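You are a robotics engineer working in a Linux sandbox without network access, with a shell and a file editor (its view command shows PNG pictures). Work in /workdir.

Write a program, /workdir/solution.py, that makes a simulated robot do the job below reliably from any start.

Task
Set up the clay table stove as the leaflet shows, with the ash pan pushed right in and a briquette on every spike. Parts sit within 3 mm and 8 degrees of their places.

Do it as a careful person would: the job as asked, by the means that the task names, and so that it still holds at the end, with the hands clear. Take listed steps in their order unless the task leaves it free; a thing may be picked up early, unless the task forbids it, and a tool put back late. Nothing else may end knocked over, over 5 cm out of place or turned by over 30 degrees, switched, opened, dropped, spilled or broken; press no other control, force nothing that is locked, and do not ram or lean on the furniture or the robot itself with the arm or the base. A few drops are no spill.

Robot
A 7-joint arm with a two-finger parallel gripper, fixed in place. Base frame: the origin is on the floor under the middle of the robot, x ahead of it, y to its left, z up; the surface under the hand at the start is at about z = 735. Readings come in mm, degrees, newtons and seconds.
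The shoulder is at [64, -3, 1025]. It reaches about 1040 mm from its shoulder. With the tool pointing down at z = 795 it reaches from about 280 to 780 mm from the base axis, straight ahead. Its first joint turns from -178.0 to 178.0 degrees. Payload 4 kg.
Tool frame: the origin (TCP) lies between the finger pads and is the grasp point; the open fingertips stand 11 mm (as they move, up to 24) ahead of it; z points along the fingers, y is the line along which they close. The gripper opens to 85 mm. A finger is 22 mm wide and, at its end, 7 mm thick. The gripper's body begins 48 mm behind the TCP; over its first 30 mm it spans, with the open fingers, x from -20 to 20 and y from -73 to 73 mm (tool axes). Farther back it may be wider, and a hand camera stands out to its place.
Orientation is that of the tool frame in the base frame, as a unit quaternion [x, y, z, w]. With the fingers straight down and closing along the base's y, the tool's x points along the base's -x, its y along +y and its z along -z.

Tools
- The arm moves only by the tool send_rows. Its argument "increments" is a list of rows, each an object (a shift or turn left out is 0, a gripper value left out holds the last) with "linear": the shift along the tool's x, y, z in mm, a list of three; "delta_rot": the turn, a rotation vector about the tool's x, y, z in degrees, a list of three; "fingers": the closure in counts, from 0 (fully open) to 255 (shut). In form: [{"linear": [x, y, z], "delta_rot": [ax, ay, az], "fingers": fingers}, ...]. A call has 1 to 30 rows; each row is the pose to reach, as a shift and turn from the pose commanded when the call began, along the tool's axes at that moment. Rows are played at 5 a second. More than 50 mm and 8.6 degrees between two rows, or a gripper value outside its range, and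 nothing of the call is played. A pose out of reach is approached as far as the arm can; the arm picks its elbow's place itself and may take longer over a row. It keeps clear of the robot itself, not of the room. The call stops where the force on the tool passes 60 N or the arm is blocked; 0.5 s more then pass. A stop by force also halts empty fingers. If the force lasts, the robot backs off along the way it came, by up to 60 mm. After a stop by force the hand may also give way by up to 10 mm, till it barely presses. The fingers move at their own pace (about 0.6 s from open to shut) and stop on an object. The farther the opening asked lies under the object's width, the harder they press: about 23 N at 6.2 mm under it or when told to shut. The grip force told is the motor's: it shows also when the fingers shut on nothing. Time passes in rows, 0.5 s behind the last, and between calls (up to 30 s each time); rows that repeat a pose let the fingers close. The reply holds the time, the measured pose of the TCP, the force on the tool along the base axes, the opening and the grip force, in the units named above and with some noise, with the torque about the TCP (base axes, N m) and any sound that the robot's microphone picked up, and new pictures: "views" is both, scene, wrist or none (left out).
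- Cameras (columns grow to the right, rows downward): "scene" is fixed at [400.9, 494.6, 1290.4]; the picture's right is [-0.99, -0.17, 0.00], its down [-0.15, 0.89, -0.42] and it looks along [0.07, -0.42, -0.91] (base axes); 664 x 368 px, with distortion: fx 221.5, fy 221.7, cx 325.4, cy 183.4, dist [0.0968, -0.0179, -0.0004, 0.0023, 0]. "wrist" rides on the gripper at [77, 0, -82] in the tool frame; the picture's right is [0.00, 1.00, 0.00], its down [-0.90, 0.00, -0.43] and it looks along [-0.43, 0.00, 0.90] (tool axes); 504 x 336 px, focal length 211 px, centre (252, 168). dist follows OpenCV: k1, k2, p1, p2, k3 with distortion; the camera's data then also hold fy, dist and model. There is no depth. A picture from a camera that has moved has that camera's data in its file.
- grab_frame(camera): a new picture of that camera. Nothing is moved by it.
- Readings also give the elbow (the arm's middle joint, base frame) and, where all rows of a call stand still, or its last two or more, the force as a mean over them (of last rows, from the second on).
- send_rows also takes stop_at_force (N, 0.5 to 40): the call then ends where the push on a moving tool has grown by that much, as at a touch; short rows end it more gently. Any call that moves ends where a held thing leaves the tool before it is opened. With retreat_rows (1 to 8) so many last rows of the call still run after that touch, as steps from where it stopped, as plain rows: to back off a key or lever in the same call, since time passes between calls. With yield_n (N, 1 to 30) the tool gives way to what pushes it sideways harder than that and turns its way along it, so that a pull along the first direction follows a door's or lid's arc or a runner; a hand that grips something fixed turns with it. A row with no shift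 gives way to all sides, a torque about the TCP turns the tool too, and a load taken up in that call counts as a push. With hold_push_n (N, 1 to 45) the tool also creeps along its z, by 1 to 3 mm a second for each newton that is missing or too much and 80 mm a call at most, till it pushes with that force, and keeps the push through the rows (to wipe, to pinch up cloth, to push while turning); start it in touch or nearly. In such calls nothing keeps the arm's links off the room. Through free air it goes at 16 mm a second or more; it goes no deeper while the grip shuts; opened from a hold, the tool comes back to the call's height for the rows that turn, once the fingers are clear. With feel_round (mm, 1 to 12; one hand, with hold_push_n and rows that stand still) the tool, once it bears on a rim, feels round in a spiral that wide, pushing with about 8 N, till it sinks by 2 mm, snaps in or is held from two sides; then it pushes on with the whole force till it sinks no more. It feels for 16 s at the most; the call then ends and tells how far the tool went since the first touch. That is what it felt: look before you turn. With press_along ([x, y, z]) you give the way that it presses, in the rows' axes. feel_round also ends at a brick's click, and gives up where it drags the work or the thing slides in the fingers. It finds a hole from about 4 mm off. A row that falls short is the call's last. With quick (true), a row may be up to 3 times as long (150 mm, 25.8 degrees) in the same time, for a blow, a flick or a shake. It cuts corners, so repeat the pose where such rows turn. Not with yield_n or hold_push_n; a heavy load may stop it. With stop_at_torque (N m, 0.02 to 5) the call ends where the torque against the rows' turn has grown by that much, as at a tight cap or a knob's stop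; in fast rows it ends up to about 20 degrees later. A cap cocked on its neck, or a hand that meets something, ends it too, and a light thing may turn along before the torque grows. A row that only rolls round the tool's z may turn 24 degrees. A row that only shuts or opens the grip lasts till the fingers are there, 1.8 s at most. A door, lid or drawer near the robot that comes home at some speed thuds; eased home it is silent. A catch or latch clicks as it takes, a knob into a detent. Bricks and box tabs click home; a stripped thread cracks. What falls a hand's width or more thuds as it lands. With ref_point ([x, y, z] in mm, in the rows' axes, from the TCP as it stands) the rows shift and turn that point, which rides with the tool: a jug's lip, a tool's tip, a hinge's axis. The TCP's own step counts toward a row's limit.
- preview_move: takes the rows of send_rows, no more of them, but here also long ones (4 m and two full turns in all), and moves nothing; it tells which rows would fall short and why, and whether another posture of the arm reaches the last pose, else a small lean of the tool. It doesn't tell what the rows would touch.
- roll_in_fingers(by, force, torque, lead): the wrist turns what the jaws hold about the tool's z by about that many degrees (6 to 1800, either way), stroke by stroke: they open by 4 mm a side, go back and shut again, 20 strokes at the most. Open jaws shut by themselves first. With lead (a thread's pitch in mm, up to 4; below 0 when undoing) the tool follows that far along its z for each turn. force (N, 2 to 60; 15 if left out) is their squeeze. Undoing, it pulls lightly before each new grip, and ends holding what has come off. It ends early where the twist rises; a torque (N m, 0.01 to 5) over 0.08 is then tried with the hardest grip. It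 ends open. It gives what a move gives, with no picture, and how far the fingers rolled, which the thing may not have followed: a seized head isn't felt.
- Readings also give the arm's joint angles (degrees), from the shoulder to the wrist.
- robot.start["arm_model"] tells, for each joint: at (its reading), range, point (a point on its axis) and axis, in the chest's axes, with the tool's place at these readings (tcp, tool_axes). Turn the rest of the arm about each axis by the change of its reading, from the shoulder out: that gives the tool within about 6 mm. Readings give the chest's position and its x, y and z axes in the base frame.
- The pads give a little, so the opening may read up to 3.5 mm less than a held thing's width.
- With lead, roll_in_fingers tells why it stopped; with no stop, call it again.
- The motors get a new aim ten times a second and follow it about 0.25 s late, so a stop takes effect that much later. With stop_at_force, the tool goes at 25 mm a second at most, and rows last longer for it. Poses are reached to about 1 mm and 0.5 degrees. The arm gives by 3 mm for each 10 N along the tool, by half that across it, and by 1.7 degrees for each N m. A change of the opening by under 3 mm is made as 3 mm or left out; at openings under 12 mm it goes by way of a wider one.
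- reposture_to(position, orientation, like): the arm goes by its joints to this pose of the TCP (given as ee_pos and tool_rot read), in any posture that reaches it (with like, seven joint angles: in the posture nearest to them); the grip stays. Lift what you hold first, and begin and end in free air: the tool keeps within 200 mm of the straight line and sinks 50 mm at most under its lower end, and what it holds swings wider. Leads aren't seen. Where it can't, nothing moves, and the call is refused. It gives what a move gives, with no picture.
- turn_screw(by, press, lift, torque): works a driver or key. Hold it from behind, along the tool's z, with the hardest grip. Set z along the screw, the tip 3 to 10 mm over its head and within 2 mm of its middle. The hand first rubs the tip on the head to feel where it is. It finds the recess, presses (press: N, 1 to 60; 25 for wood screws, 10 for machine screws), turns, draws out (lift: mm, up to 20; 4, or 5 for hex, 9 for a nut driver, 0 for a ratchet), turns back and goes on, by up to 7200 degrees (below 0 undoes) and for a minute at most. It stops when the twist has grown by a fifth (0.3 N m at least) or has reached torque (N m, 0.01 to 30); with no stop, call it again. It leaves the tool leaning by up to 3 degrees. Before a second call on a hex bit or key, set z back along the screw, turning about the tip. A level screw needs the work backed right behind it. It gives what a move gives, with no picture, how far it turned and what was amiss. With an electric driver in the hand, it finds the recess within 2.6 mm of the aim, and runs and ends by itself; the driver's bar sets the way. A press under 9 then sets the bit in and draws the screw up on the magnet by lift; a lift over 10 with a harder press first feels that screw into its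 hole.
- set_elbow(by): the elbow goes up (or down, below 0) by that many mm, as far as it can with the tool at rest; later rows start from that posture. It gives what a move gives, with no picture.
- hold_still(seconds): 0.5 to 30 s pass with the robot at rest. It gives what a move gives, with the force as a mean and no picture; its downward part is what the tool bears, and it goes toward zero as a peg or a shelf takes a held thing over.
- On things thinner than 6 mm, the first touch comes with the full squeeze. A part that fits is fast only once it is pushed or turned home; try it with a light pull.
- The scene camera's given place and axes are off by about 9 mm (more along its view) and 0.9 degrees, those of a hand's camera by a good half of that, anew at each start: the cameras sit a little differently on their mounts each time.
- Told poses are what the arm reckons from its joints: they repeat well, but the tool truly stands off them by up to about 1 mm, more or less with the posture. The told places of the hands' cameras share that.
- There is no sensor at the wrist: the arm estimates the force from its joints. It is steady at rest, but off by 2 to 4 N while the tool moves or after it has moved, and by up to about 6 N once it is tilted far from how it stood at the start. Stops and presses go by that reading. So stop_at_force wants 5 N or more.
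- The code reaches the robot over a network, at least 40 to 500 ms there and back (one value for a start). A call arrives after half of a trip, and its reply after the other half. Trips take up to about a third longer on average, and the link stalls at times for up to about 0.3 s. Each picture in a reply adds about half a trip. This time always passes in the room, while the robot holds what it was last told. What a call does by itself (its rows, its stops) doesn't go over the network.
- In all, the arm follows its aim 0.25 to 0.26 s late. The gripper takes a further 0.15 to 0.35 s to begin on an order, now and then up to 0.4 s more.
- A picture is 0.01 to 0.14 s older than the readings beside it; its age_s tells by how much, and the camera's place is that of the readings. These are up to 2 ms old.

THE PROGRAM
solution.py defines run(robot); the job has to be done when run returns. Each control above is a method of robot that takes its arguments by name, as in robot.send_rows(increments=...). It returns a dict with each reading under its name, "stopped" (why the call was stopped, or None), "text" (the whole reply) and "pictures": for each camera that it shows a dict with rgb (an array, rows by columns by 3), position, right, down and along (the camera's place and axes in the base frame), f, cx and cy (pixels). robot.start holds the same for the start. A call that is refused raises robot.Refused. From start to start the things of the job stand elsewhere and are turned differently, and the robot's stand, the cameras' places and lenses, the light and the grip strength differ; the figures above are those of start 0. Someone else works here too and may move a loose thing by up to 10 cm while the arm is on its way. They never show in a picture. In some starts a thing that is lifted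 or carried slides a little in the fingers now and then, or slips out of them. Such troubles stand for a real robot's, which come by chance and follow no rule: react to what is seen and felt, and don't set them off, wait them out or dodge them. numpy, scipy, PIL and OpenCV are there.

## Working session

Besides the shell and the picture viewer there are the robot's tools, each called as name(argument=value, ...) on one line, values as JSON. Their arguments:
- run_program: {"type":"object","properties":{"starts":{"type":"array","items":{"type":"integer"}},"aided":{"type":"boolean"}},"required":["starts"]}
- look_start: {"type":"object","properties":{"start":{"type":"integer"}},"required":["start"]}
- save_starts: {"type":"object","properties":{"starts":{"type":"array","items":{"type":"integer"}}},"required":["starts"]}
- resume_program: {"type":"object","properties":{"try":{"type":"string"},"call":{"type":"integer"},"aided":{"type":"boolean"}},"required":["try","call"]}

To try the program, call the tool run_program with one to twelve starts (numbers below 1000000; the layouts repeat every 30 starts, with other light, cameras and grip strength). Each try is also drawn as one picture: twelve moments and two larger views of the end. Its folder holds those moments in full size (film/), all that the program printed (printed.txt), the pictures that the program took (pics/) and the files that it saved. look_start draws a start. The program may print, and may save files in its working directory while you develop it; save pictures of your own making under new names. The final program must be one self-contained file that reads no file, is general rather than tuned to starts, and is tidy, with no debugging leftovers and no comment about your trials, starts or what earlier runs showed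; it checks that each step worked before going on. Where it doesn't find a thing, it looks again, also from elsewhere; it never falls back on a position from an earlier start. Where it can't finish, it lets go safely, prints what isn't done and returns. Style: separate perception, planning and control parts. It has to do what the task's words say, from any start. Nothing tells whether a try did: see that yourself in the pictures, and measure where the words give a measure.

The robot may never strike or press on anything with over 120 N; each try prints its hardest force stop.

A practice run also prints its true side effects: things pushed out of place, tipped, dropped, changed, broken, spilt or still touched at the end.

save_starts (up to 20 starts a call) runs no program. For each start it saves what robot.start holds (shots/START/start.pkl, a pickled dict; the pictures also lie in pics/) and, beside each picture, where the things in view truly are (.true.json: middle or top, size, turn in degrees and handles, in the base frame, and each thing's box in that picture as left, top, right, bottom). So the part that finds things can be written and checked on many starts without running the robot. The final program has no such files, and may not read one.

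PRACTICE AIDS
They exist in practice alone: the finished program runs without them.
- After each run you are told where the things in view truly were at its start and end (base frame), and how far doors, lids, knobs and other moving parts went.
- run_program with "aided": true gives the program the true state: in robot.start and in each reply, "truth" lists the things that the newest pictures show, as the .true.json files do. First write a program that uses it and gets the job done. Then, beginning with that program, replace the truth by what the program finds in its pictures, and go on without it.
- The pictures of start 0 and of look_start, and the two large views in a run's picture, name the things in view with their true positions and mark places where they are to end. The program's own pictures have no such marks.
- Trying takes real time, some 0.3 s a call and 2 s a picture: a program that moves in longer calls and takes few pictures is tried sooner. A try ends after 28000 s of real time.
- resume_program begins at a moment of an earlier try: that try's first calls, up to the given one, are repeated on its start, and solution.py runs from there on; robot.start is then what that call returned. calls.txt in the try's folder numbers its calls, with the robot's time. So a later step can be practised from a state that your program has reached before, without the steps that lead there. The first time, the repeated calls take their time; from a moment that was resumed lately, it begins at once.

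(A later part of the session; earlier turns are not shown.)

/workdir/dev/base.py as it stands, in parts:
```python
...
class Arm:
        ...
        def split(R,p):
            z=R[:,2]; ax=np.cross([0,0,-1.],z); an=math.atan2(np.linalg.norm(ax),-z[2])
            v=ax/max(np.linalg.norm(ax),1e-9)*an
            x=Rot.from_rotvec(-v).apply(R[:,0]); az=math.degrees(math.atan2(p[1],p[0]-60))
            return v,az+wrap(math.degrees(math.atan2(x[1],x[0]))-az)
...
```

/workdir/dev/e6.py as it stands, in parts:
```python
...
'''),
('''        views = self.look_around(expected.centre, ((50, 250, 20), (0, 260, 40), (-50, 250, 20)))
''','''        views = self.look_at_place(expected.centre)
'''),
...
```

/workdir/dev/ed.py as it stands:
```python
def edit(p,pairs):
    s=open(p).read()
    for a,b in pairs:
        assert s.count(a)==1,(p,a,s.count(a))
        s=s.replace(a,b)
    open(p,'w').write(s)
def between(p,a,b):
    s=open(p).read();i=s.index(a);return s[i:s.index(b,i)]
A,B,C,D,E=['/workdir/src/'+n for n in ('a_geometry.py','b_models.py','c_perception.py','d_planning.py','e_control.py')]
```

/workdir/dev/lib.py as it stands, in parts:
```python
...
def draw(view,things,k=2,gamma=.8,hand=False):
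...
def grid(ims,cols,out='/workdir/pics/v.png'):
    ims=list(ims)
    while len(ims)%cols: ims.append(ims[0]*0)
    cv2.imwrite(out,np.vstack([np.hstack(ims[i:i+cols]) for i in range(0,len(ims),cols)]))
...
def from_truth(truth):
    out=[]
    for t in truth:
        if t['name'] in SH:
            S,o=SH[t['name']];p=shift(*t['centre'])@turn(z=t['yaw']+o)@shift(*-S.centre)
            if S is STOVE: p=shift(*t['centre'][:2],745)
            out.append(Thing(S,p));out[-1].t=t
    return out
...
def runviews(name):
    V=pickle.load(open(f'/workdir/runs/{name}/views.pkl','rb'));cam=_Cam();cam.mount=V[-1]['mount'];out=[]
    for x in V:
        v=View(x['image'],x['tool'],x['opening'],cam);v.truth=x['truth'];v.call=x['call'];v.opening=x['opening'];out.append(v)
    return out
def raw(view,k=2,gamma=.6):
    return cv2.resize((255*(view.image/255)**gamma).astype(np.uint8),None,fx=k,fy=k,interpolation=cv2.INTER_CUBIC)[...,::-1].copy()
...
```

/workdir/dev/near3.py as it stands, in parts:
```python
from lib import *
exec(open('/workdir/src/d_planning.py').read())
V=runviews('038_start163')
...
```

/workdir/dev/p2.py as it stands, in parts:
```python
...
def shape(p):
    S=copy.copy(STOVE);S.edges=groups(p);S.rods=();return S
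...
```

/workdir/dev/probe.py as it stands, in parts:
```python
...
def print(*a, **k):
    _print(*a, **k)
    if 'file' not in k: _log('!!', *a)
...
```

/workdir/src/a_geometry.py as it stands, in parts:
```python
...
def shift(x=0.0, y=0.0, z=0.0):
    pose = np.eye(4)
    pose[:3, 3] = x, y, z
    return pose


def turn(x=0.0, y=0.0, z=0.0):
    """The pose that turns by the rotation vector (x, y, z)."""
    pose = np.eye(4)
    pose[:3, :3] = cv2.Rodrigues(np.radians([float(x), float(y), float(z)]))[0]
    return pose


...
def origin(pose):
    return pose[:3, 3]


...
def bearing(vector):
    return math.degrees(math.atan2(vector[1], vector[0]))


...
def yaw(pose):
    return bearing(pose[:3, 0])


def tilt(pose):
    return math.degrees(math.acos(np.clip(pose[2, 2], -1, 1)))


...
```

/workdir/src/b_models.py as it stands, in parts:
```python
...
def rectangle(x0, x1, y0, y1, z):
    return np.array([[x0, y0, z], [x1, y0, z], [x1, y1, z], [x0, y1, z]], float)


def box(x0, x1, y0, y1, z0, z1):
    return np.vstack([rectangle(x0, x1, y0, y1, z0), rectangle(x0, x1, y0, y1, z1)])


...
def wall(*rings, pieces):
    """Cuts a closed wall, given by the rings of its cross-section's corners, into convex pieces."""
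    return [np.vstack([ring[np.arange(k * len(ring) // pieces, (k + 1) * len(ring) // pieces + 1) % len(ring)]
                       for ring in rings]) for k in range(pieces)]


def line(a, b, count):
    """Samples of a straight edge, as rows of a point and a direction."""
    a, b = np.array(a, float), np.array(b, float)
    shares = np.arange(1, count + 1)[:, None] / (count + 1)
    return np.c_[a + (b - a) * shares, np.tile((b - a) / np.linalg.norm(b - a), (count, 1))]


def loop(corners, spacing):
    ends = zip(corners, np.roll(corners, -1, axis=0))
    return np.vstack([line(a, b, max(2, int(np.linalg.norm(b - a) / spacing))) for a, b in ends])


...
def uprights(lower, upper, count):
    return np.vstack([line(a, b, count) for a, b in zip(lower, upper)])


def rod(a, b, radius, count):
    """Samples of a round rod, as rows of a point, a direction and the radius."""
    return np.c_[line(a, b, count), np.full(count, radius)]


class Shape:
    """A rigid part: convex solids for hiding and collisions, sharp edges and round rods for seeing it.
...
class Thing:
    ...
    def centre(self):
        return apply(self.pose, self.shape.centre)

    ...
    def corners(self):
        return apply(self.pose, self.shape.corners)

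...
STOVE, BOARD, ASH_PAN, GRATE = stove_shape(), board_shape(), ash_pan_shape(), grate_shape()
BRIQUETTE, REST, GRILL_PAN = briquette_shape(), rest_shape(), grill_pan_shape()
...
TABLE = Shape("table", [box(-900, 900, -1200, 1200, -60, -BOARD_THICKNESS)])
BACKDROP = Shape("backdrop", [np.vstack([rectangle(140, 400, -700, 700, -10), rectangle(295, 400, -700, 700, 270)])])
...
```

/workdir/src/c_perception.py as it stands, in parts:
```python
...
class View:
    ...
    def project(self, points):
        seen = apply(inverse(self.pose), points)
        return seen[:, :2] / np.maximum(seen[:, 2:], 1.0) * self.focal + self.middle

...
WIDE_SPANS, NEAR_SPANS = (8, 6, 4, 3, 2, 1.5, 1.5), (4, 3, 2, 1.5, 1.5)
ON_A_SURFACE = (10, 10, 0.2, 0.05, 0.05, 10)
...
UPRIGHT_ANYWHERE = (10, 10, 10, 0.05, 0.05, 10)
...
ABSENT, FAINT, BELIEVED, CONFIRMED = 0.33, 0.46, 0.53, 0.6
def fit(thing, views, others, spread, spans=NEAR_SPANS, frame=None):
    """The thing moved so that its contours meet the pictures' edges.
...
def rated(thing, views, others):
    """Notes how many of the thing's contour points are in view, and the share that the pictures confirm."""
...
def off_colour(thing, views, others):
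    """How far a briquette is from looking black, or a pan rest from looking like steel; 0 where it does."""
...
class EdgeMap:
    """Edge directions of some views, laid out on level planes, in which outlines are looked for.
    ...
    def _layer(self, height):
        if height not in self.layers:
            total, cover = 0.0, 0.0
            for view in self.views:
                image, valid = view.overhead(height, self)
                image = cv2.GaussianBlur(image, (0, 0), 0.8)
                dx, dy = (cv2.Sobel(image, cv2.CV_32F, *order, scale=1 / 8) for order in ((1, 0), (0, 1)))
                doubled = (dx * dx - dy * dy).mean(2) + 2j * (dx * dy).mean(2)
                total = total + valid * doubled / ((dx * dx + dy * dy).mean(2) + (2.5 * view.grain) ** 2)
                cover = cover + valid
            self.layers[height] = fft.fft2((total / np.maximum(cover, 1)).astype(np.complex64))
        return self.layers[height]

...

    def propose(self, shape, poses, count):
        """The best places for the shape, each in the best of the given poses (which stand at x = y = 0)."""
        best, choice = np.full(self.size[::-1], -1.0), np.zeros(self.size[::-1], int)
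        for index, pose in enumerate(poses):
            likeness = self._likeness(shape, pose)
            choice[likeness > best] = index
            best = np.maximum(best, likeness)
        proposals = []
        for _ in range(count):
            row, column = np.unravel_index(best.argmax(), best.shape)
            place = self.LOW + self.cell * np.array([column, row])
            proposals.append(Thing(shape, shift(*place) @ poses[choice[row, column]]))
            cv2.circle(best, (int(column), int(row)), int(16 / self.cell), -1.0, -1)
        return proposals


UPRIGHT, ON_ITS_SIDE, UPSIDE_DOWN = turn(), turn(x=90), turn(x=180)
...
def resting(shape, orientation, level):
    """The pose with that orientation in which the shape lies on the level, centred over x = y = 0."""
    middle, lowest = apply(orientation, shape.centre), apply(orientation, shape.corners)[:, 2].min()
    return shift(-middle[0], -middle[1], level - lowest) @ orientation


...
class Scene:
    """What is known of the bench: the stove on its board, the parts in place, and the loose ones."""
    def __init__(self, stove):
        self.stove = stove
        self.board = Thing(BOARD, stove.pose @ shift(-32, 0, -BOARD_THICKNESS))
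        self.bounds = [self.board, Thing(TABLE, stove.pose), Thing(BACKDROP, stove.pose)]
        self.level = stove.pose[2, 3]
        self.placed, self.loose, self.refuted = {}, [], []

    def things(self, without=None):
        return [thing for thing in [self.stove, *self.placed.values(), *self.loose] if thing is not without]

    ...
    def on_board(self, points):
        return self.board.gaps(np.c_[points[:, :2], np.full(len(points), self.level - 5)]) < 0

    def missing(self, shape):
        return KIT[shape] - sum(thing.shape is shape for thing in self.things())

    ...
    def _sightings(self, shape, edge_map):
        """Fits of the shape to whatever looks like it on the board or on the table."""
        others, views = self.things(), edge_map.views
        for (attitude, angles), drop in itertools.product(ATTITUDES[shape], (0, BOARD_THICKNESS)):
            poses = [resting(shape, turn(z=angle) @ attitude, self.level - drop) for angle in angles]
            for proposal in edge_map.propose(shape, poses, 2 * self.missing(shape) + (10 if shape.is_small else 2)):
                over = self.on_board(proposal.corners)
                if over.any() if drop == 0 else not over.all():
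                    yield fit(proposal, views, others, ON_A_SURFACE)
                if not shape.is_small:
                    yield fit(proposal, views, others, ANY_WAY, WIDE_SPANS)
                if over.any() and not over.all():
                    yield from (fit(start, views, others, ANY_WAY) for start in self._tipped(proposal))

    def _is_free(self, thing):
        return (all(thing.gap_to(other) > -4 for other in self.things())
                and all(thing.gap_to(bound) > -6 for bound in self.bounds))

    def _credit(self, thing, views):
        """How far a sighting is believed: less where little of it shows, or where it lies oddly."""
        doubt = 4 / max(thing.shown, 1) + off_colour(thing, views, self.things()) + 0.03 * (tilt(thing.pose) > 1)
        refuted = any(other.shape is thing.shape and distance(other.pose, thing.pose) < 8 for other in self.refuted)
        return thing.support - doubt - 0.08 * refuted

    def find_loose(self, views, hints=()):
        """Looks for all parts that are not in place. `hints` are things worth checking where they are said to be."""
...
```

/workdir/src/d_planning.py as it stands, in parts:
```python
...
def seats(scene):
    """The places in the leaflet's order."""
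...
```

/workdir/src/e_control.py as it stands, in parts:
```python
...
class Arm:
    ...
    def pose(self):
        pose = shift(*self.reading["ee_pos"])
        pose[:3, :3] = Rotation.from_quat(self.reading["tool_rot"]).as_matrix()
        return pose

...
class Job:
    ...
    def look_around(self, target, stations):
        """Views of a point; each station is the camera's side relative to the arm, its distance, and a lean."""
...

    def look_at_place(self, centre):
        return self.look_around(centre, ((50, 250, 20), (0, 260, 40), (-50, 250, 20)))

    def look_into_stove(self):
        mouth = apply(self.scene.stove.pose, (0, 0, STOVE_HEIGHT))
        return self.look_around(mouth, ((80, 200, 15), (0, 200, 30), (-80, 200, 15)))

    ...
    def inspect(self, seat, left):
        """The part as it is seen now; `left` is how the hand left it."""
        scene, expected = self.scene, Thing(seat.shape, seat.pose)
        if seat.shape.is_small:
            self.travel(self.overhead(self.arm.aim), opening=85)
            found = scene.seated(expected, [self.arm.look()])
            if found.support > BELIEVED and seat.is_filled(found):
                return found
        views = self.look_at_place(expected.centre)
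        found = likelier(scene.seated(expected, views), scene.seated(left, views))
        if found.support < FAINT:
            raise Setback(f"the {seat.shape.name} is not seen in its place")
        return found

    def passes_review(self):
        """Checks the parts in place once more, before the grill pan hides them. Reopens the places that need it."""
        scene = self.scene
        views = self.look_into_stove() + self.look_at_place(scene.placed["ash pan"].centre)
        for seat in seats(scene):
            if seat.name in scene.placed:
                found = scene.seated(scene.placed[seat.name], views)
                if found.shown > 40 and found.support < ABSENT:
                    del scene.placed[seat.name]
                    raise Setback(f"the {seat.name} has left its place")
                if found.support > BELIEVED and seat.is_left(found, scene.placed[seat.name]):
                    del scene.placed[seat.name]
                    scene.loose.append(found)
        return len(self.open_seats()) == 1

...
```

```bash
cd /workdir; grep -v "plan None\|drift\|grill pan \[588\|seated.*briq" runs/041_start163/log.txt | cut -c1-210 | head -70
```

```text
[1226.6 c1] straightened [25.4, 25.8, -2.0, 69.0, 1.1, 73.4, -0.5]
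[1226.6 c1] !! pan rest 3: no pan rest was found
[1253.2 c15] found (v5) stove [622.2 193.8 800.5] tilt 0.0 yaw 0.0 sup 0.00/0 
[1271.2 c21] found (v8) stove [622.2 193.8 800.5] tilt 0.0 yaw 0.0 sup 0.00/0 
[1296.2 c29] straightened [49.4, 25.7, 0.4, 68.9, 0.0, 73.4, 0.2]
[1302.7 c31] found (v12) stove [622.2 193.8 800.5] tilt 0.0 yaw 0.0 sup 0.00/0 
[1336.0 c43] found (v18) stove [622.2 193.8 800.5] tilt 0.0 yaw 0.0 sup 0.00/0 
[1336.0 c43] !! pan rest 3: no pan rest was found
[1374.1 c57] found (v24) stove [622.2 193.8 800.5] tilt 0.0 yaw 0.0 sup 0.00/0 
[1392.2 c63] found (v27) stove [622.2 193.8 800.5] tilt 0.0 yaw 0.0 sup 0.00/0 
[1417.6 c71] straightened [49.6, 25.5, 0.5, 69.5, -0.1, 72.9, 0.1]
[1424.1 c73] found (v31) stove [622.2 193.8 800.5] tilt 0.0 yaw 0.0 sup 0.00/0 
[1459.0 c85] found (v37) stove [622.2 193.8 800.5] tilt 0.0 yaw 0.0 sup 0.00/0 
[1459.0 c85] !! pan rest 3: no pan rest was found
[1501.4 c99] found (v43) stove [622.2 193.8 800.5] tilt 0.0 yaw 0.0 sup 0.00/0 
[1520.2 c105] found (v46) stove [622.2 193.8 800.5] tilt 0.0 yaw 0.0 sup 0.00/0 
[1546.3 c113] straightened [49.2, 25.6, -0.1, 69.3, 0.0, 72.9, 0.3]
[1552.8 c115] found (v50) stove [622.2 193.8 800.5] tilt 0.0 yaw 0.0 sup 0.00/0 
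[1586.6 c127] found (v56) stove [622.2 193.8 800.5] tilt 0.0 yaw 0.0 sup 0.00/0 
[1586.6 c127] !! pan rest 3: no pan rest was found
[1629.0 c141] found (v62) stove [622.2 193.8 800.5] tilt 0.0 yaw 0.0 sup 0.00/0 
[1647.8 c147] found (v65) stove [622.2 193.8 800.5] tilt 0.0 yaw 0.0 sup 0.00/0 
[1674.4 c155] straightened [49.3, 25.8, 0.1, 68.9, 0.0, 73.5, -0.2]
[1680.9 c157] found (v69) stove [622.2 193.8 800.5] tilt 0.0 yaw 0.0 sup 0.00/0 
[1716.0 c169] found (v75) stove [622.2 193.8 800.5] tilt 0.0 yaw 0.0 sup 0.00/0 
      pan rest [524.7 265.1 756.2] tilt 90.0 yaw 114.6 sup 0.60/176
[1742.5 c175] settle v78 pan rest [524.7 265.1 756.2] tilt 90.0 yaw 114.6 sup 0.60/176 => pan rest [523.6 265.8 753.4] tilt 94.2 yaw 13.4 sup 0.62/129 ERR [-0.4  0.8 -3.6] tt 90
[1742.5 c175] plan ('pan rest', array([523.6, 265.8, 753.4]), np.float64(17.1), (array([-0., 30.,  0.]), 137.8362931405437), 47.83629314054369, np.float64(54.030666102912846))
[1751.0 c177] follow v79 True pan rest [522.9 266.6 753.4] tilt 94.2 yaw 18.7 sup 0.54/59  ERR [-1.1  1.6 -3.6] tt 90
[1766.0 c183] in hand v80 pan rest sup 0.58/31 slide [ 2.2  0.1 -7.8] [ 0.1 20.1 -0.1] w 25.5  ERR [3.9 3.8 2.8] tt 90
[1774.0 c186] in hand v81 pan rest sup 0.58/31 slide [-3.2  0.  -0. ] [-0.  10.   0.1] w 25.5  ERR [-1.4 -3.  -2. ] tt 90
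[1781.1 c191] let go pan rest [ 610.  -116.2  756.5] [1.2, 0.4, -2.0] [5.9, 66.7, 14.4, 52.3, 9.7, 81.9, 47.0]
[1799.3 c198] straightened [3.9, 25.8, 0.6, 68.9, -0.3, 73.5, 0.5]
[1823.1 c209] found (v87) stove [622.2 193.8 800.5] tilt 0.0 yaw 0.0 sup 0.00/0 
      pan rest [ 611.6 -117.2  754.2] tilt 85.3 yaw 136.8 sup 0.68/178
[1841.8 c215] settle v90 pan rest [ 611.6 -117.2  754.2] tilt 85.3 yaw 136.8 sup 0.68/178 => pan rest [ 610.8 -116.6  754.3] tilt 94.7 yaw 138.8 sup 0.67/148 ERR [ 0.8 -0.6 -2.7] tt 90
[1841.8 c215] plan ('pan rest', array([ 610.8, -116.6,  754.3]), np.float64(13.6), (array([ -0., -30.,   0.]), -41.95772668559595), -89.94095634073946, np.float64(43.63966821462036))
[1847.9 c217] follow v91 True pan rest [ 611.3 -116.1  754.3] tilt 94.7 yaw 138.4 sup 0.61/60  ERR [ 1.3 -0.1 -2.7] tt 90
[1864.7 c226] in hand v92 pan rest sup 0.55/45 slide [ 0.3 -0.3 -0.3] [-0.  -0.2  0.1] w 23.5  ERR [ 0.4  1.5 -0.9] tt 15
[1872.3 c229] in hand v93 pan rest sup 0.60/45 slide [ 0.4 -0.1 -0.4] [-0.  -0.3  0.1] w 23.5  ERR [-0.2  0.9 -1.1] tt 15
[1879.1 c234] let go pan rest [ 610.3 -116.3  760.4] [2.4, -0.8, 1.2] [-23.4, 69.6, 21.9, 57.0, -53.9, 91.6, -36.1]
[1893.3 c240] straightened [4.2, 25.6, 1.4, 69.3, -0.8, 73.0, 0.6]
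[1917.3 c251] found (v99) stove [622.2 193.8 800.5] tilt 0.0 yaw 0.0 sup 0.00/0 
      pan rest [ 611.6 -123.   753.9] tilt 3.0 yaw -89.6 sup 0.70/169
[1936.2 c257] settle v102 pan rest [ 611.6 -123.   753.9] tilt 3.0 yaw -89.6 sup 0.70/169 => pan rest [ 610.1 -121.3  758.7] tilt 3.5 yaw 0.6 sup 0.68/161 ERR [ 0.1 -0.3  0.7] tt 0
[1936.2 c257] plan ('pan rest', array([ 610.1, -121.3,  758.7]), 0.0, (array([  2.9, -10. ,   0. ]), -29.734721941548692), -3.497184981820227e-14, 46)
[1942.0 c259] follow v103 True pan rest [ 610.5 -121.6  758.7] tilt 3.5 yaw 0.3 sup 0.69/55  ERR [ 0.5 -0.6  0.7] tt 0
[1956.8 c268] in hand v104 pan rest sup 0.65/38 slide [0.  0.1 0.8] [-0.1  0.6 -0. ] w 23.5  ERR [ 0.8 -0.4 -0.3] tt 2
[1960.3 c271] in hand v105 pan rest sup 0.73/39 slide [-0.4 -0.2  0.6] [-0.1  0.6 -0. ] w 23.5  ERR [ 0.2 -0.  -1.4] tt 2
[1965.5 c274] let go pan rest [622.2  95.2 857.3] [1.4, -0.1, -0.4] [11.1, 36.8, 1.2, 87.8, 1.2, 44.9, -10.8]
[1971.3 c278] seated v106 pan rest [622.5  94.5 857.5] tilt 0.0 yaw -0.0 sup 0.75/55 moved [ 0.3 -0.3  0. ]  ERR [ 0.5 -0.5 -0.5] tt 0
[1971.3 c278]    errors pan rest 3 [0.4 0. ]
[1971.3 c278]    errors pan rest 3 [0.4 0. ]
[1995.6 c290] seated v112 ash pan [582.9 192.7 771.7] tilt 0.0 yaw 0.3 sup 0.63/28 moved [-0.7 -1.1 -0. ]  ERR [-0.1  0.7 -0.3] tt 0
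[1995.6 c290] seated v112 grate [623.2 194.  821.7] tilt 0.1 yaw 0.2 sup 0.64/988 moved [1.  0.2 0.2]  ERR [ 0.2 -0.  -0.3] tt 0
[1995.6 c290] seated v112 pan rest [708.  243.5 857.2] tilt 0.1 yaw -0.0 sup 0.65/308 moved [ 0.1  0.2 -0.3]  ERR [ 1.  -0.5 -0.8] tt 0
[1995.6 c290] seated v112 pan rest [536.4 243.  857.4] tilt 0.2 yaw 0.0 sup 0.56/244 moved [-0.1 -0.3 -0.1]  ERR [ 0.4  0.  -0.6] tt 0
[1995.6 c290] seated v112 pan rest [622.3  94.6 857.4] tilt 0.2 yaw 0.0 sup 0.62/238 moved [-0.1  0.1 -0.1]  ERR [ 0.3 -0.4 -0.6] tt 0
[1995.6 c290] plan ('grill pan', array([588.4, 498.6, 773.2]), 0.9, (array([-14.8,   0.1,   0. ]), 135.08440773215816), 44.99999999999998, 17)
[2026.0 c303] in hand v114 grill pan sup 0.51/131 slide [-0.  -1.   3.7] [ 1.5 -0.   0. ] w 6.0  ERR [ 0.6  0.4 -1.7] tt 2
[2033.3 c307] in hand v115 grill pan sup 0.54/131 slide [-0.2  0.1 -0.3] [-0.4 -0.   0.2] w 6.0  ERR [ 0.4  0.3 -1.5] tt 0
[2035.9 c309] in hand v116 grill pan sup 0.55/131 slide [-0.  -0.1 -0.2] [-0.  -0.   0.1] w 6.0  ERR [ 1.   0.2 -1.7] tt 1
[2044.1 c316] let go grill pan [622.3 194.2 899.9] [1.7, -0.7, -3.7] [38.6, 39.0, -2.0, 80.9, 20.9, 60.5, -5.0]
[2059.7 c324] seated v119 grill pan [622.3 194.  899.5] tilt 0.2 yaw 90.1 sup 0.77/1003 moved [0.1 0.2 0.1]  ERR [ 0.3  0.  -1.5] tt 0
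[2059.7 c324] seated v119 grill pan [622.3 194.  899.5] tilt 0.2 yaw -89.9 sup 0.77/1003 moved [-0.  -0.1 -0.4]  ERR [ 0.3  0.  -1.5] tt 0
[2059.7 c324]    pan: seen - nominal (towards grip, across, up) [ 0.3 -0.1 -5.1] seen - left [ 0.1  0.2 -0.4] nominal tilt [ 1.9 -0.4 57.3]
[2059.7 c324]    errors grill pan [0.3 0.3]
[2059.7 c324] !! The stove is set up.
[2061.6 c325] end 179.380823407
```

```bash
cd /workdir && cat > dev/near5.py <<'EOF'
from lib import *
exec(open('/workdir/src/d_planning.py').read())
V=runviews('041_start163')
def scene():
    sc=Scene(Thing(STOVE,shift(622.2,193.8,744.5)))
    for seat in list(seats(sc))[:10]: sc.placed[seat.name]=Thing(seat.shape,seat.pose)
    return sc
p=np.array([[524,265,757.]])
for k in (0,19):
  for vs in (V[k:k+6],V[k:k+13],V[k:k+19]):
    sc=scene();em=EdgeMap(vs,[sc.stove]);print(len(vs))
    poses=[resting(REST,turn(z=a)@ON_ITS_SIDE,sc.level) for a in range(0,180,15)]
    print('  rank',[(i,t.centre) for i,t in enumerate(em.propose(REST,poses,60)) if np.linalg.norm(t.centre-p)<12])
    for f in sc._sightings(REST,em):
        if np.linalg.norm(f.centre-p)<15: print('   ',f.centre,round(tilt(f.pose)),round(bearing(f.pose[:3,2])),round(f.support,2),f.shown,round(sc._credit(f,vs),2),round(off_colour(f,vs,sc.things()),2),sc._is_free(f))
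ims=[]
t=Thing(REST,shift(524.25,264.65)@resting(REST,turn(z=115)@ON_ITS_SIDE,744.5))
for i in range(19):
    v=V[i];u=v.project(p)[0].astype(int);r=rated(t,[v],sc.things())
    if r.shown>5:
        im=cv2.copyMakeBorder(raw(v,1),40,40,40,40,0)[u[1]:u[1]+80,u[0]:u[0]+80];im=cv2.resize(im,None,fx=3,fy=3,interpolation=cv2.INTER_CUBIC);cv2.putText(im,f'{i} {r.shown} {r.support:.2f}',(5,20),0,.6,(0,0,255),2);ims.append(im)
grid(ims,4)
EOF
dev/py near5.py
```

```text
6
  rank [(27, array([524.  , 268.  , 756.32]))]
13
  rank [(39, array([524.  , 268.  , 756.32]))]
19
  rank [(4, array([524.  , 268.  , 756.32]))]
    [521.4  268.92 757.54] 0 1 0.47 208 0.46 0.0 True
    [524.64 265.85 756.29] 90 36 0.44 173 0.39 0.0 True
6
  rank [(18, array([526.  , 268.  , 756.32]))]
13
  rank [(50, array([524.  , 268.  , 756.32]))]
19
  rank [(10, array([524.  , 268.  , 756.32]))]
    [522.35 267.64 757.5 ] 0 26 0.4 195 0.38 0.0 True
    [524.85 265.89 756.27] 90 35 0.52 173 0.47 0.0 True
```

View /workdir/pics/v.png

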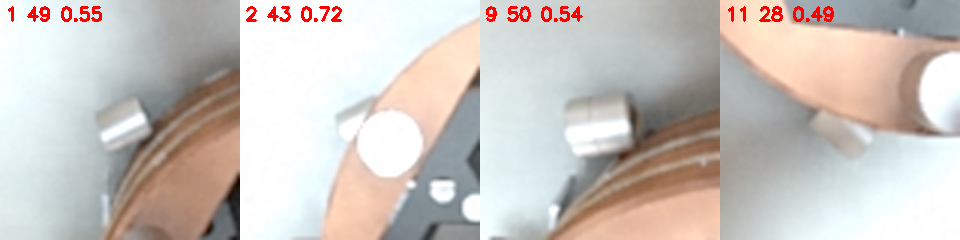

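```bash
cd /workdir && cat > dev/e8.py <<'EOF'
from ed import *
edit(C,[('''    def propose(self, shape, poses, count):
        """The best places for the shape, each in the best of the given poses (which stand at x = y = 0)."""
''','''    def propose(self, shape, poses, count, occupants=()):
        """The best vacant places for the shape, each in the best of the given poses (which stand at x = y = 0)."""
'''),
('''        proposals = []
''','''        for corners in (thing.corners for thing in occupants):
            footprint = corners[corners[:, 2] < corners[:, 2].min() + 5, :2]
            cv2.fillConvexPoly(best, cv2.convexHull(((footprint - self.LOW) / self.cell).astype(np.int32)), -1.0)
        proposals = []
'''),
('''            for proposal in edge_map.propose(shape, poses, 2 * self.missing(shape) + (10 if shape.is_small else 2)):
''','''            count = 2 * self.missing(shape) + (10 if shape.is_small else 2)
            for proposal in edge_map.propose(shape, poses, count, [*others, self.backdrop]):
'''),
('''        self.bounds = [self.board, Thing(TABLE, stove.pose), Thing(BACKDROP, stove.pose)]
''','''        self.backdrop = Thing(BACKDROP, stove.pose)
        self.bounds = [self.board, Thing(TABLE, stove.pose), self.backdrop]
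''')])
EOF
dev/py e8.py; cat > dev/near5.py <<'EOF'
from lib import *
exec(open('/workdir/src/d_planning.py').read())
V=runviews('041_start163')
def scene():
    sc=Scene(Thing(STOVE,shift(622.2,193.8,744.5)))
    for seat in list(seats(sc))[:10]: sc.placed[seat.name]=Thing(seat.shape,seat.pose)
    sc.loose=[Thing(GRILL_PAN,shift(588,499,744.5))]
    return sc
p=np.array([[524,265,757.]])
for k in (0,19,38):
  for vs in (V[k:k+6],V[k:k+13],V[k:k+19]):
    sc=scene();em=EdgeMap(vs,[sc.stove]);print(len(vs))
    poses=[resting(REST,turn(z=a)@ON_ITS_SIDE,sc.level) for a in range(0,180,15)]
    P=em.propose(REST,poses,40,sc.things()+[sc.backdrop])
    for i,t in enumerate(P):
        if np.linalg.norm(t.centre-p)<12:
            print('  rank',i,t.centre,bearing(t.pose[:3,2]),[tuple(q.centre[:2].astype(int).tolist()) for q in P[:min(i,12)]])
            for sp in (NEAR_SPANS,WIDE_SPANS[1:]):
              for a in (0,-12,12):
                f=fit(Thing(REST,shift(*t.centre)@turn(z=a)@shift(*-t.centre)@t.pose),vs,sc.things(),ON_A_SURFACE,sp)
                print('   ',a,f.centre,round(bearing(f.pose[:3,2])),round(f.support,2),f.shown,round(sc._credit(f,vs),2),end=';')
              print()
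EOF
dev/py near5.py
```

```text
6
  rank 22 [524.   268.   756.32] 29.999999999999993 [(406, -334), (708, -368), (552, -368), (488, -366), (680, -370), (576, -372), (354, -328), (528, -370), (496, 192), (462, -374), (534, -252), (598, -368)]
    0 [524.4  264.83 756.25] 24 0.62 97 0.55;    -12 [524.12 264.74 756.26] 22 0.59 97 0.52;    12 [525.32 265.19 756.29] 33 0.54 93 0.47;
    0 [524.43 264.84 756.24] 24 0.63 97 0.56;    -12 [524.15 264.74 756.27] 22 0.59 97 0.52;    12 [525.31 264.87 756.27] 29 0.58 92 0.51;
13
  rank 31 [524.   268.   756.32] 45.0 [(654, -412), (694, -414), (654, -444), (676, -414), (628, -444), (618, -412), (406, -334), (584, -442), (656, -478), (686, -446), (726, -416), (354, -328)]
    0 [524.97 265.65 756.28] 35 0.5 172 0.44;    -12 [524.94 264.56 756.2 ] 26 0.6 172 0.54;    12 [522.64 266.85 756.27] 53 0.38 184 0.33;
    0 [525.14 264.9  756.25] 29 0.58 170 0.53;    -12 [524.79 264.49 756.2 ] 26 0.6 173 0.54;    12 [522.18 266.41 756.33] 51 0.4 186 0.35;
19
  rank 2 [524.   268.   756.32] 45.0 [(400, -352), (306, -390)]
    0 [524.64 265.85 756.29] 36 0.44 173 0.39;    -12 [524.94 264.56 756.2 ] 26 0.6 172 0.54;    12 [521.95 266.65 756.32] 52 0.39 193 0.33;
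    0 [525.13 264.89 756.25] 29 0.58 170 0.53;    -12 [524.79 264.49 756.2 ] 26 0.6 173 0.54;    12 [521.54 266.74 756.34] 54 0.4 196 0.35;
6
  rank 16 [526.   268.   756.32] 15.000000000000005 [(404, -334), (488, -366), (550, -370), (354, -328), (582, -372), (598, -370), (722, 754), (496, 192), (528, -368), (676, -370), (432, -370), (334, -370)]
    0 [524.12 265.14 756.29] 23 0.64 98 0.57;    -12 [523.91 265.13 756.29] 22 0.63 98 0.56;    12 [524.21 265.16 756.28] 25 0.63 97 0.56;
    0 [524.16 265.11 756.28] 24 0.64 97 0.57;    -12 [524.09 265.11 756.29] 23 0.64 98 0.57;    12 [524.21 265.16 756.28] 25 0.64 97 0.56;
13
  rank 38 [524.   268.   756.32] 45.0 [(654, -410), (654, -442), (628, -442), (630, -412), (676, -412), (404, -334), (656, -476), (584, -440), (694, -412), (726, -414), (676, -442), (610, -442)]
    0 [524.96 265.74 756.25] 34 0.55 173 0.49;    -12 [525.31 264.94 756.22] 29 0.64 170 0.59;    12 [523.25 267.84 756.3 ] 49 0.4 183 0.35;
    0 [525.3  265.05 756.22] 30 0.62 171 0.57;    -12 [525.2  264.65 756.21] 28 0.63 170 0.58;    12 [523.22 267.88 756.32] 48 0.4 183 0.35;
19
  rank 5 [524.   268.   756.32] 45.0 [(400, -352), (306, -392), (450, -392), (350, -344), (424, -390)]
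    0 [524.85 265.89 756.27] 35 0.52 173 0.47;    -12 [525.31 264.94 756.22] 29 0.64 170 0.59;    12 [523.38 267.89 756.31] 50 0.38 189 0.33;
    0 [525.29 265.12 756.22] 31 0.62 169 0.57;    -12 [525.2  264.65 756.21] 28 0.63 170 0.58;    12 [523.08 267.87 756.32] 48 0.4 189 0.35;
6
  rank 12 [526.   268.   756.32] 15.000000000000005 [(404, -334), (706, -368), (488, -366), (550, -370), (582, -370), (676, -372), (598, -368), (354, -330), (496, 192), (718, 796), (724, 756), (528, -368)]
    0 [524.53 265.25 756.28] 22 0.72 97 0.65;    -12 [524.53 265.27 756.28] 22 0.71 96 0.64;    12 [524.57 265.24 756.28] 22 0.71 97 0.64;
    0 [524.54 265.26 756.28] 22 0.72 97 0.65;    -12 [524.51 265.26 756.28] 22 0.71 96 0.64;    12 [524.56 265.24 756.28] 22 0.71 97 0.64;
13
  rank 31 [524.   268.   756.32] 45.0 [(654, -412), (654, -444), (694, -412), (630, -412), (676, -414), (626, -442), (404, -334), (582, -440), (656, -478), (726, -414), (608, -442), (686, -444)]
    0 [525.45 265.44 756.29] 32 0.58 170 0.53;    -12 [525.04 264.81 756.24] 25 0.62 173 0.57;    12 [522.01 267.47 756.32] 56 0.38 190 0.33;
    0 [525.42 265.   756.29] 29 0.6 170 0.54;    -12 [524.79 264.84 756.25] 23 0.63 175 0.57;    12 [522.02 267.46 756.32] 56 0.39 190 0.34;
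19
  rank 1 [524.   268.   756.32] 45.0 [(400, -352)]
    0 [525.39 265.67 756.29] 33 0.57 172 0.51;    -12 [525.01 264.81 756.24] 25 0.62 173 0.57;    12 [521.97 267.66 756.33] 57 0.4 200 0.35;
    0 [525.43 265.04 756.29] 30 0.6 170 0.54;    -12 [524.78 264.83 756.25] 23 0.62 175 0.57;    12 [521.98 267.67 756.33] 57 0.4 200 0.35;
```

```bash
cd /workdir && cat > dev/e9.py <<'EOF'
from ed import *
edit(C,[('''            count = 2 * self.missing(shape) + (10 if shape.is_small else 2)
''','''            count = 2 * self.missing(shape) + (2 * len(views) if shape.is_small else 2)
'''),
('''                    yield fit(proposal, views, others, ON_A_SURFACE)
''','''                    yield (near := fit(proposal, views, others, ON_A_SURFACE))
                    if ABSENT < near.support < CONFIRMED:
                        yield fit(near, views, others, ON_A_SURFACE, WIDE_SPANS[1:])
'''),
('''/ np.maximum(cover, 1))''','''/ (cover + 0.5))''')])
edit(E,[('''        views = self.look_into_stove() + self.look_at_place(scene.placed["ash pan"].centre)
''','''        views = self.look_around(origin(scene.stove.pose), ((25, 330, 60), (-25, 330, 60))) + self.look_into_stove()
'''),
('''        views = self.look_at_place(expected.centre)
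''','''        views = self.look_around(expected.centre, ((50, 250, 20), (0, 260, 40), (-50, 250, 20)))
'''),
('''    def look_at_place(self, centre):
        return self.look_around(centre, ((50, 250, 20), (0, 260, 40), (-50, 250, 20)))

''','')])
EOF
dev/py e9.py; cat > dev/reg1.py <<'EOF'
from lib import *
exec(open('/workdir/src/d_planning.py').read())
for d in sorted(sum((glob.glob(f'/workdir/runs/{a}*') for a in sys.argv[1:]),[])):
    V=runviews(d.split('/')[-1])[:10]
    T={}
    for v in V:
        for t in v.truth or []: T[t['name'],tuple(t['centre'])]=t
    T=from_truth(T.values());st=[t for t in T if t.shape is STOVE][0]
    sc=Scene(fit(st,V,[],UPRIGHT_ANYWHERE));t0=time.time();sc.find_loose(V)
    o=[]
    for t in sc.loose:
        e=min(np.linalg.norm(t.centre-x.t['centre']) for x in T if x.shape is t.shape)
        if e>3: o.append(f'BAD {t.shape.name} {t.centre} {e:.1f} {t.support:.2f}')
    print(d[-8:],len(sc.loose),o,f'min sup {min(t.support for t in sc.loose):.2f} {time.time()-t0:.0f}s',flush=True)
EOF
(timeout 570 dev/py reg1.py 036 038 > /tmp/r1.txt 2>&1 &) ; timeout 570 dev/py reg1.py 037; cat /tmp/r1.txt
```

```text
start124 12 [] min sup 0.75 18s
start125 12 [] min sup 0.75 17s
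start126 12 [] min sup 0.76 18s
start127 12 [] min sup 0.76 18s
start128 12 [] min sup 0.70 17s
start141 12 [] min sup 0.58 17s
start142 12 [] min sup 0.69 19s
start145 12 [] min sup 0.71 19s
start146 12 [] min sup 0.67 19s
start147 12 [] min sup 0.60 17s
start148 12 [] min sup 0.76 19s
start149 12 [] min sup 0.72 19s
start102 12 [] min sup 0.56 17s
start104 12 [] min sup 0.77 17s
start110 12 [] min sup 0.75 16s
start121 12 [] min sup 0.71 18s
start122 12 [] min sup 0.75 21s
start123 12 [] min sup 0.57 18s
start157 12 [] min sup 0.70 19s
start160 12 [] min sup 0.70 20s
start163 12 ['BAD ash pan [490.41   9.6  756.27] 4.0 0.60'] min sup 0.60 20s
start170 12 [] min sup 0.71 17s
```

```bash
cd /workdir && cat > dev/near6.py <<'EOF'
from lib import *
exec(open('/workdir/src/d_planning.py').read())
V=runviews('041_start163')
for k in (0,19,38):
  for vs in (V[k:k+6],V[k:k+13],V[k:k+19]):
    sc=Scene(Thing(STOVE,shift(622.2,193.8,744.5)))
    for seat in list(seats(sc))[:10]: sc.placed[seat.name]=Thing(seat.shape,seat.pose)
    t0=time.time();sc.find_loose(vs);print(k,len(vs),[(t.shape.name,t.centre,round(tilt(t.pose)),round(t.support,2),t.shown) for t in sc.loose[1:]],round(time.time()-t0))
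EOF
dev/py near6.py
```

```text
0 6 [] 5
0 13 [('pan rest', array([524.71, 264.52, 756.17]), 90, 0.6, 173)] 11
0 19 [('pan rest', array([524.81, 264.51, 756.18]), 90, 0.6, 173)] 21
19 6 [] 5
19 13 [('pan rest', array([525.08, 264.59, 756.13]), 90, 0.64, 171)] 13
19 19 [('pan rest', array([525.09, 264.59, 756.15]), 90, 0.63, 171)] 20
38 6 [('pan rest', array([524.53, 265.25, 756.28]), 90, 0.72, 97)] 5
38 13 [('pan rest', array([524.79, 264.79, 756.22]), 90, 0.63, 175)] 12
38 19 [('pan rest', array([524.77, 264.78, 756.22]), 90, 0.63, 175)] 19
```

```bash
cd /workdir && cat > dev/ash4.py <<'EOF'
from lib import *
for d,sl in (('038_start163',slice(0,10)),('038_start163',slice(11,17)),('036_start102',slice(0,10)),('036_start123',slice(0,10)),('037_start141',slice(0,10)),('037_start147',slice(0,10)),('036_start122',slice(0,10))):
    V=runviews(d)[sl];T={}
    for v in V:
        for t in v.truth or []: T[t['name'],tuple(t['centre'])]=t
    T=from_truth(T.values());st=[t for t in T if t.shape is STOVE][0];a=[t for t in T if t.shape is ASH_PAN][0]
    sc=Scene(fit(st,V,[],UPRIGHT_ANYWHERE));print(d,a.t['centre'],a.t['tilt'],sc.level)
    for f in sc._sightings(ASH_PAN,EdgeMap(V,[sc.stove])):
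        if f.support>.5: print('   ',f.centre,round(tilt(f.pose),1),round(yaw(f.pose)),round(f.support,2),f.shown,round(sc._credit(f,V),2),sc.on_board(f.corners).all())
EOF
dev/py ash4.py
```

```text
038_start163 [490.0, 11.0, 760.0] 0 744.496634445463
    [491.6   10.76 759.69] 0.0 89 0.54 532 0.53 True
    [491.66  10.77 759.63] 0.0 89 0.54 532 0.53 True
    [490.43   9.71 756.37] 6.5 90 0.59 533 0.55 True
    [490.6   44.18 754.38] 9.0 -90 0.52 586 0.49 True
    [490.41   9.6  756.27] 6.5 90 0.6 533 0.56 True
    [490.64  44.18 754.21] 9.2 -90 0.52 587 0.48 True
038_start163 [488.0, 6.0, 760.0] 0 744.7083565598325
    [488.34   5.83 759.92] 0.0 88 0.53 427 0.52 True
    [488.4    5.91 759.89] 0.0 88 0.53 427 0.52 True
    [488.51   5.4  758.65] 6.8 88 0.62 420 0.58 True
    [488.5    5.33 758.43] 6.8 88 0.62 420 0.58 True
    [489.58  38.97 756.05] 8.5 -92 0.5 428 0.46 True
    [529.04 714.88 759.62] 10.7 -90 0.5 162 0.45 False
036_start102 [540.0, 11.0, 760.0] 0 744.4037385697382
    [540.1   10.39 759.56] 0.0 90 0.62 602 0.62 True
    [540.36  10.65 759.69] 3.3 89 0.63 608 0.59 True
    [540.25  44.52 759.56] 0.0 -90 0.5 693 0.5 True
    [540.36  10.53 759.29] 3.2 89 0.62 608 0.59 True
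036_start123 [590.0, 11.0, 760.0] 0 745.7841989644984
    [589.74  10.36 761.22] 0.0 89 0.57 544 0.56 True
    [589.78  10.41 761.41] 0.0 89 0.57 542 0.56 True
    [589.2   10.38 760.12] 0.9 90 0.52 546 0.51 True
    [589.12  10.37 759.75] 1.3 90 0.52 546 0.48 True
037_start141 [540.0, 61.0, 760.0] 0 744.8060851509197
    [538.98  60.1  760.02] 0.0 90 0.69 531 0.68 True
    [538.89  59.92 759.27] 1.1 90 0.69 532 0.65 True
    [539.13  90.2  759.97] 0.0 -90 0.56 611 0.55 True
    [539.12  90.19 759.9 ] 0.0 -90 0.56 611 0.55 True
    [539.1   90.27 759.31] 2.2 -90 0.54 604 0.5 True
    [539.11  60.   759.01] 1.0 90 0.69 530 0.68 True
    [539.14  90.47 759.03] 1.8 -90 0.53 605 0.5 True
037_start147 [540.0, 61.0, 760.0] 0 746.0453487892039
    [539.98  59.99 761.39] 0.0 90 0.67 604 0.67 True
    [540.18  60.3  761.  ] 1.6 90 0.66 602 0.63 True
    [540.13  91.23 761.17] 0.0 -90 0.54 700 0.53 True
    [540.1   90.97 761.12] 0.0 -90 0.54 700 0.54 True
    [540.12  91.85 758.18] 1.2 -90 0.52 695 0.49 True
    [540.29  60.27 761.  ] 1.8 90 0.66 602 0.62 True
    [540.23  91.87 758.27] 1.2 -90 0.52 693 0.49 True
036_start122 [485.0, 70.0, 757.0] 4 744.9004230856056
    [486.33  70.49 760.  ] 0.0 -178 0.62 658 0.61 False
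    [486.7   69.93 757.19] 4.2 -178 0.74 684 0.7 False
    [486.63  70.05 756.  ] 4.3 -178 0.71 688 0.68 False
    [486.65  69.91 757.42] 4.6 -178 0.74 683 0.7 False
    [455.4   69.23 759.95] 0.0 2 0.53 499 0.52 False
    [458.01  69.16 754.06] 8.0 3 0.63 498 0.6 False
    [458.61  69.33 754.11] 5.7 2 0.61 520 0.57 False
    [458.06  69.36 754.28] 7.9 2 0.63 491 0.6 False
    [487.38  69.07 750.34] 0.0 -179 0.52 691 0.52 False
    [486.74  70.5  750.38] 0.0 -177 0.51 699 0.51 False
    [486.66  70.21 756.83] 4.4 -178 0.72 683 0.68 False
    [486.75  69.87 757.15] 4.3 -178 0.75 684 0.71 False
    [486.55  70.19 758.8 ] 5.3 -178 0.71 668 0.67 False
    [458.73  68.67 750.3 ] 0.0 1 0.51 538 0.5 False
    [458.83  68.93 750.47] 0.0 1 0.52 533 0.51 False
    [458.52  69.24 753.92] 6.1 2 0.61 519 0.57 False
    [458.49  68.91 753.42] 5.7 2 0.63 519 0.59 False
    [458.04  69.11 754.27] 8.0 2 0.62 491 0.58 False
```

```bash
cd /workdir && cat > dev/ash5.py <<'EOF'
from lib import *
ims=[]
for d in ('038_start163','036_start123','036_start102'):
    V=runviews(d)[:10];T={}
    for v in V:
        for t in v.truth or []: T[t['name'],tuple(t['centre'])]=t
    T=from_truth(T.values());a=[t for t in T if t.shape is ASH_PAN][0]
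    a=fit(a,V,[],(1,1,.5,.01,.01,1))
    vs=sorted(V,key=lambda v:-rated(a,[v],[]).shown)[:3]
    for v in vs:
        u=(v.project(a.centre[None])[0]*3).astype(int)
        for im in (raw(v,3,1.2),draw(v,[a],3,1.2)):
            ims.append(cv2.copyMakeBorder(im,300,300,300,300,0)[u[1]+300-190:u[1]+300+190,u[0]+300-125:u[0]+300+125])
grid(ims,6)
EOF
dev/py ash5.py
```

```text
(no output)
```

View /workdir/pics/v.png

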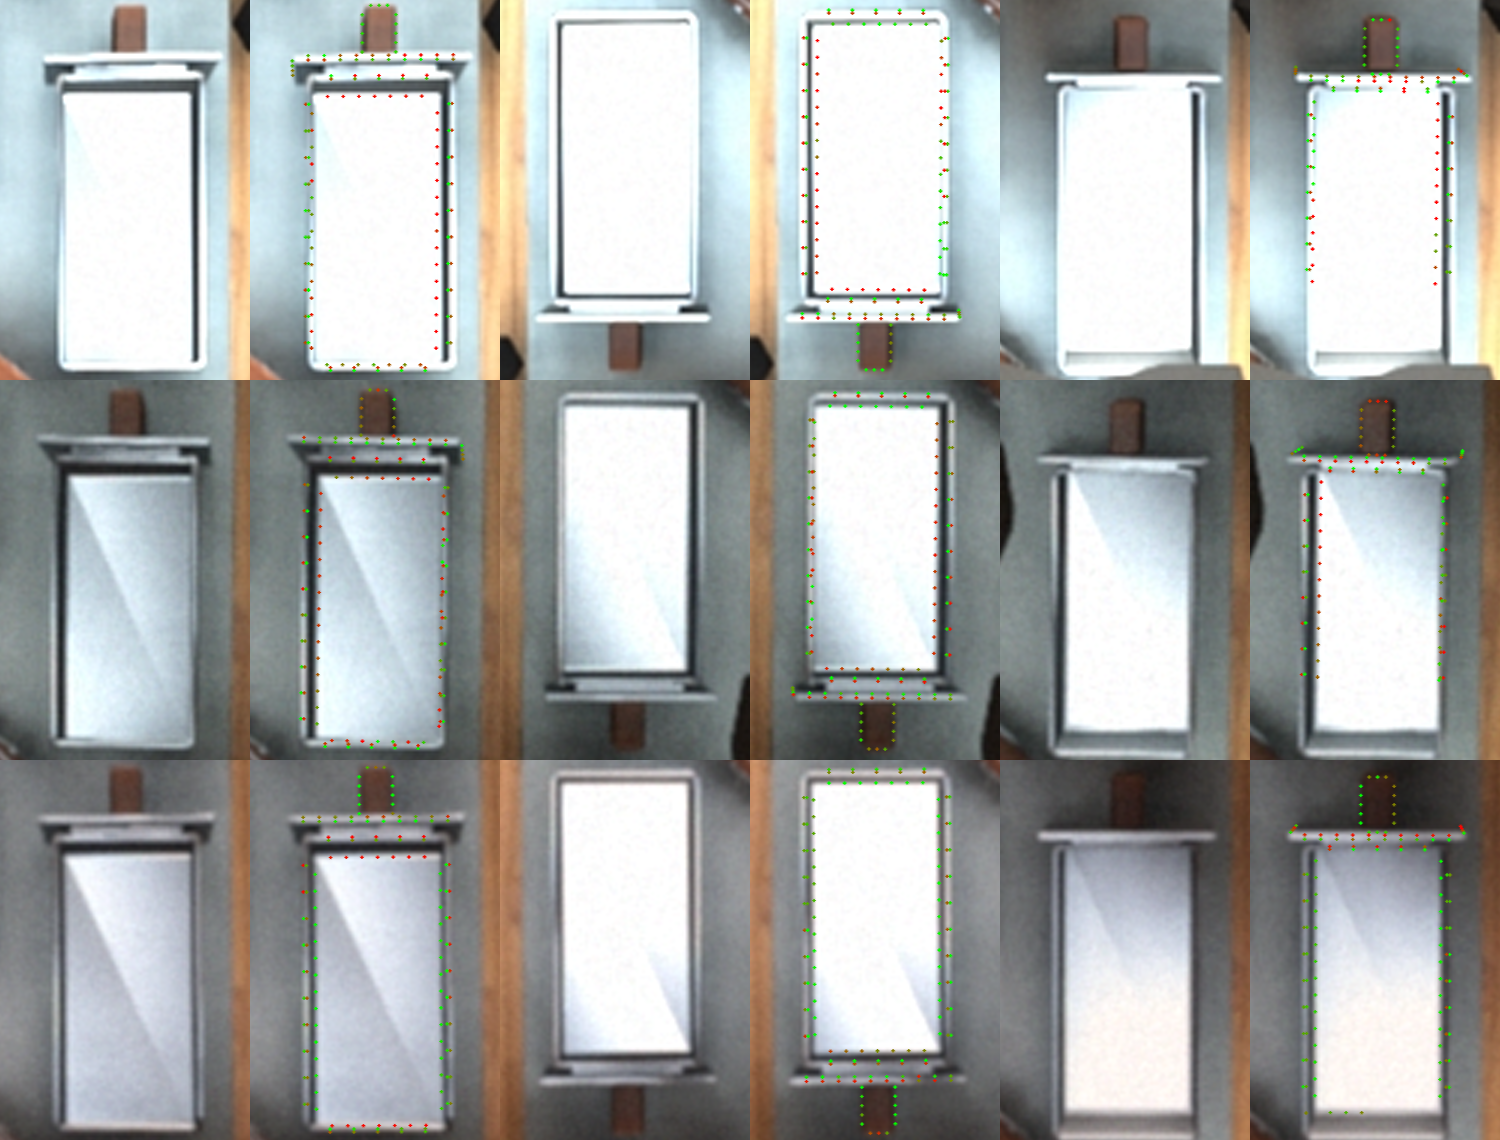

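```bash
cd /workdir && cat > dev/ash6.py <<'EOF'
from lib import *
P0=dict(rx0=-60,rx1=97.2,ry=38.5,rz=23.4,rr=.8,fx0=-57.5,fx1=95.5,fy=35.7,fz=3.5,px0=-68.5,px1=-66.2,py=46.6,pz=30.5,hx=-98.3,hy=9,hz=23.3)
def mk(p):
    p=type('P',(),p)
    rim, floor = rectangle(p.rx0, p.rx1, -p.ry, p.ry, p.rz), rectangle(p.fx0, p.fx1, -p.fy, p.fy, p.fz)
    plate, handle = box(p.px0, p.px1, -p.py, p.py, 0, p.pz), box(p.hx, p.px0, -p.hy, p.hy, 5, p.hz)
    solids = wall(rim, rectangle(p.rx0+1, p.rx1-.2, -p.ry+1.3, p.ry-1.3, 0), rectangle(p.rx0+1, p.rx1-1, -p.ry+1, p.ry-1, p.rz), floor, pieces=4)
    solids += [box(-66, 95, -35, 35, 0, p.fz), plate, handle]
    edges = [loop(floor, 10), loop(handle[4:], 5), line(plate[4], plate[7], 10), line(plate[5], plate[6], 10),
             uprights(plate[[0, 3]], plate[[4, 7]], 4)]
    rods = [rod(rim[k], rim[(k + 1) % 4], p.rr, (10, 5)[k % 2]) for k in range(4)]
    return Shape("ash pan", solids, edges, rods)
D=[]
for d in sorted(glob.glob('/workdir/runs/03[678]*')):
    V=runviews(d.split('/')[-1])[:13];T={}
    for v in V[:10]:
        for t in v.truth or []: T[t['name'],tuple(t['centre'])]=t
    T=from_truth(T.values());a=[t for t in T if t.shape is ASH_PAN][0];st=[t for t in T if t.shape is STOVE][0]
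    if a.t['tilt']>0: continue
    st=fit(st,V[:10],[],UPRIGHT_ANYWHERE);a.pose=shift(*(origin(st.pose)-[*st.t['centre'][:2],745] if hasattr(st,'t') else [0,0,st.pose[2,3]-745]))@a.pose
    vs=[v for v in V[:10] if rated(a,[v],[st]).shown>60]
    D.append([a.pose,vs,st])
def refit(S):
    for x in D: x[0]=fit(Thing(S,x[0]),x[1],[x[2]],(1,1,.2,.01,.01,1),(2,1.5)).pose
def score(p):
    S=mk(p);return np.array([rated(Thing(S,x[0]),x[1],[]).support for x in D])
p=dict(P0);refit(mk(p));s=score(p);print(s.mean(),s.min(),s);t0=time.time()
for step in (1,.5,.3):
    for k in p:
        if k in('hx','hy','hz'): continue
        for sg in (1,-1):
            n=0
            while n<3:
                q=dict(p);q[k]+=sg*step*(.4 if k=='rr' else 1);r=score(q)
                if r.mean()>s.mean()+.0007: p,s=q,r;n+=1
                else: break
            if n: break
    refit(mk(p));s=score(p);print(step,s.mean(),s.min(),{k:round(v,1) for k,v in p.items()},time.time()-t0,flush=True)
print(s)
EOF
timeout 570 dev/py ash6.py
```

```text
0.7234359351006234 0.5026930422821131 [0.68 0.83 0.74 0.69 0.59 0.75 0.76 0.8  0.78 0.74 0.74 0.73 0.74 0.7  0.71 0.79 0.73 0.78 0.67 0.5  0.72]
1 0.7651153801921653 0.6326745010378217 {'rx0': -59, 'rx1': 97.2, 'ry': 38.5, 'rz': 23.4, 'rr': 0.8, 'fx0': -58.5, 'fx1': 95.5, 'fy': 35.7, 'fz': 5.5, 'px0': -69.5, 'px1': -66.2, 'py': 46.6, 'pz': 30.5, 'hx': -98.3, 'hy': 9, 'hz': 23.3} 2.4694406986236572
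0.5 0.7739308632001001 0.6403106427677254 {'rx0': -59, 'rx1': 97.2, 'ry': 38.5, 'rz': 23.4, 'rr': 1.0, 'fx0': -58.0, 'fx1': 95.0, 'fy': 35.7, 'fz': 6.0, 'px0': -69.5, 'px1': -66.2, 'py': 46.6, 'pz': 30.5, 'hx': -98.3, 'hy': 9, 'hz': 23.3} 4.7755515575408936
0.3 0.7884072290323044 0.6300343857479073 {'rx0': -59, 'rx1': 96.3, 'ry': 38.5, 'rz': 23.4, 'rr': 1.1, 'fx0': -58.0, 'fx1': 95.0, 'fy': 35.7, 'fz': 6.0, 'px0': -69.5, 'px1': -66.2, 'py': 46.6, 'pz': 30.5, 'hx': -98.3, 'hy': 9, 'hz': 23.3} 7.144293308258057
[0.76 0.84 0.75 0.76 0.66 0.86 0.86 0.85 0.82 0.78 0.78 0.81 0.8  0.79 0.8  0.82 0.78 0.82 0.78 0.63 0.82]
```

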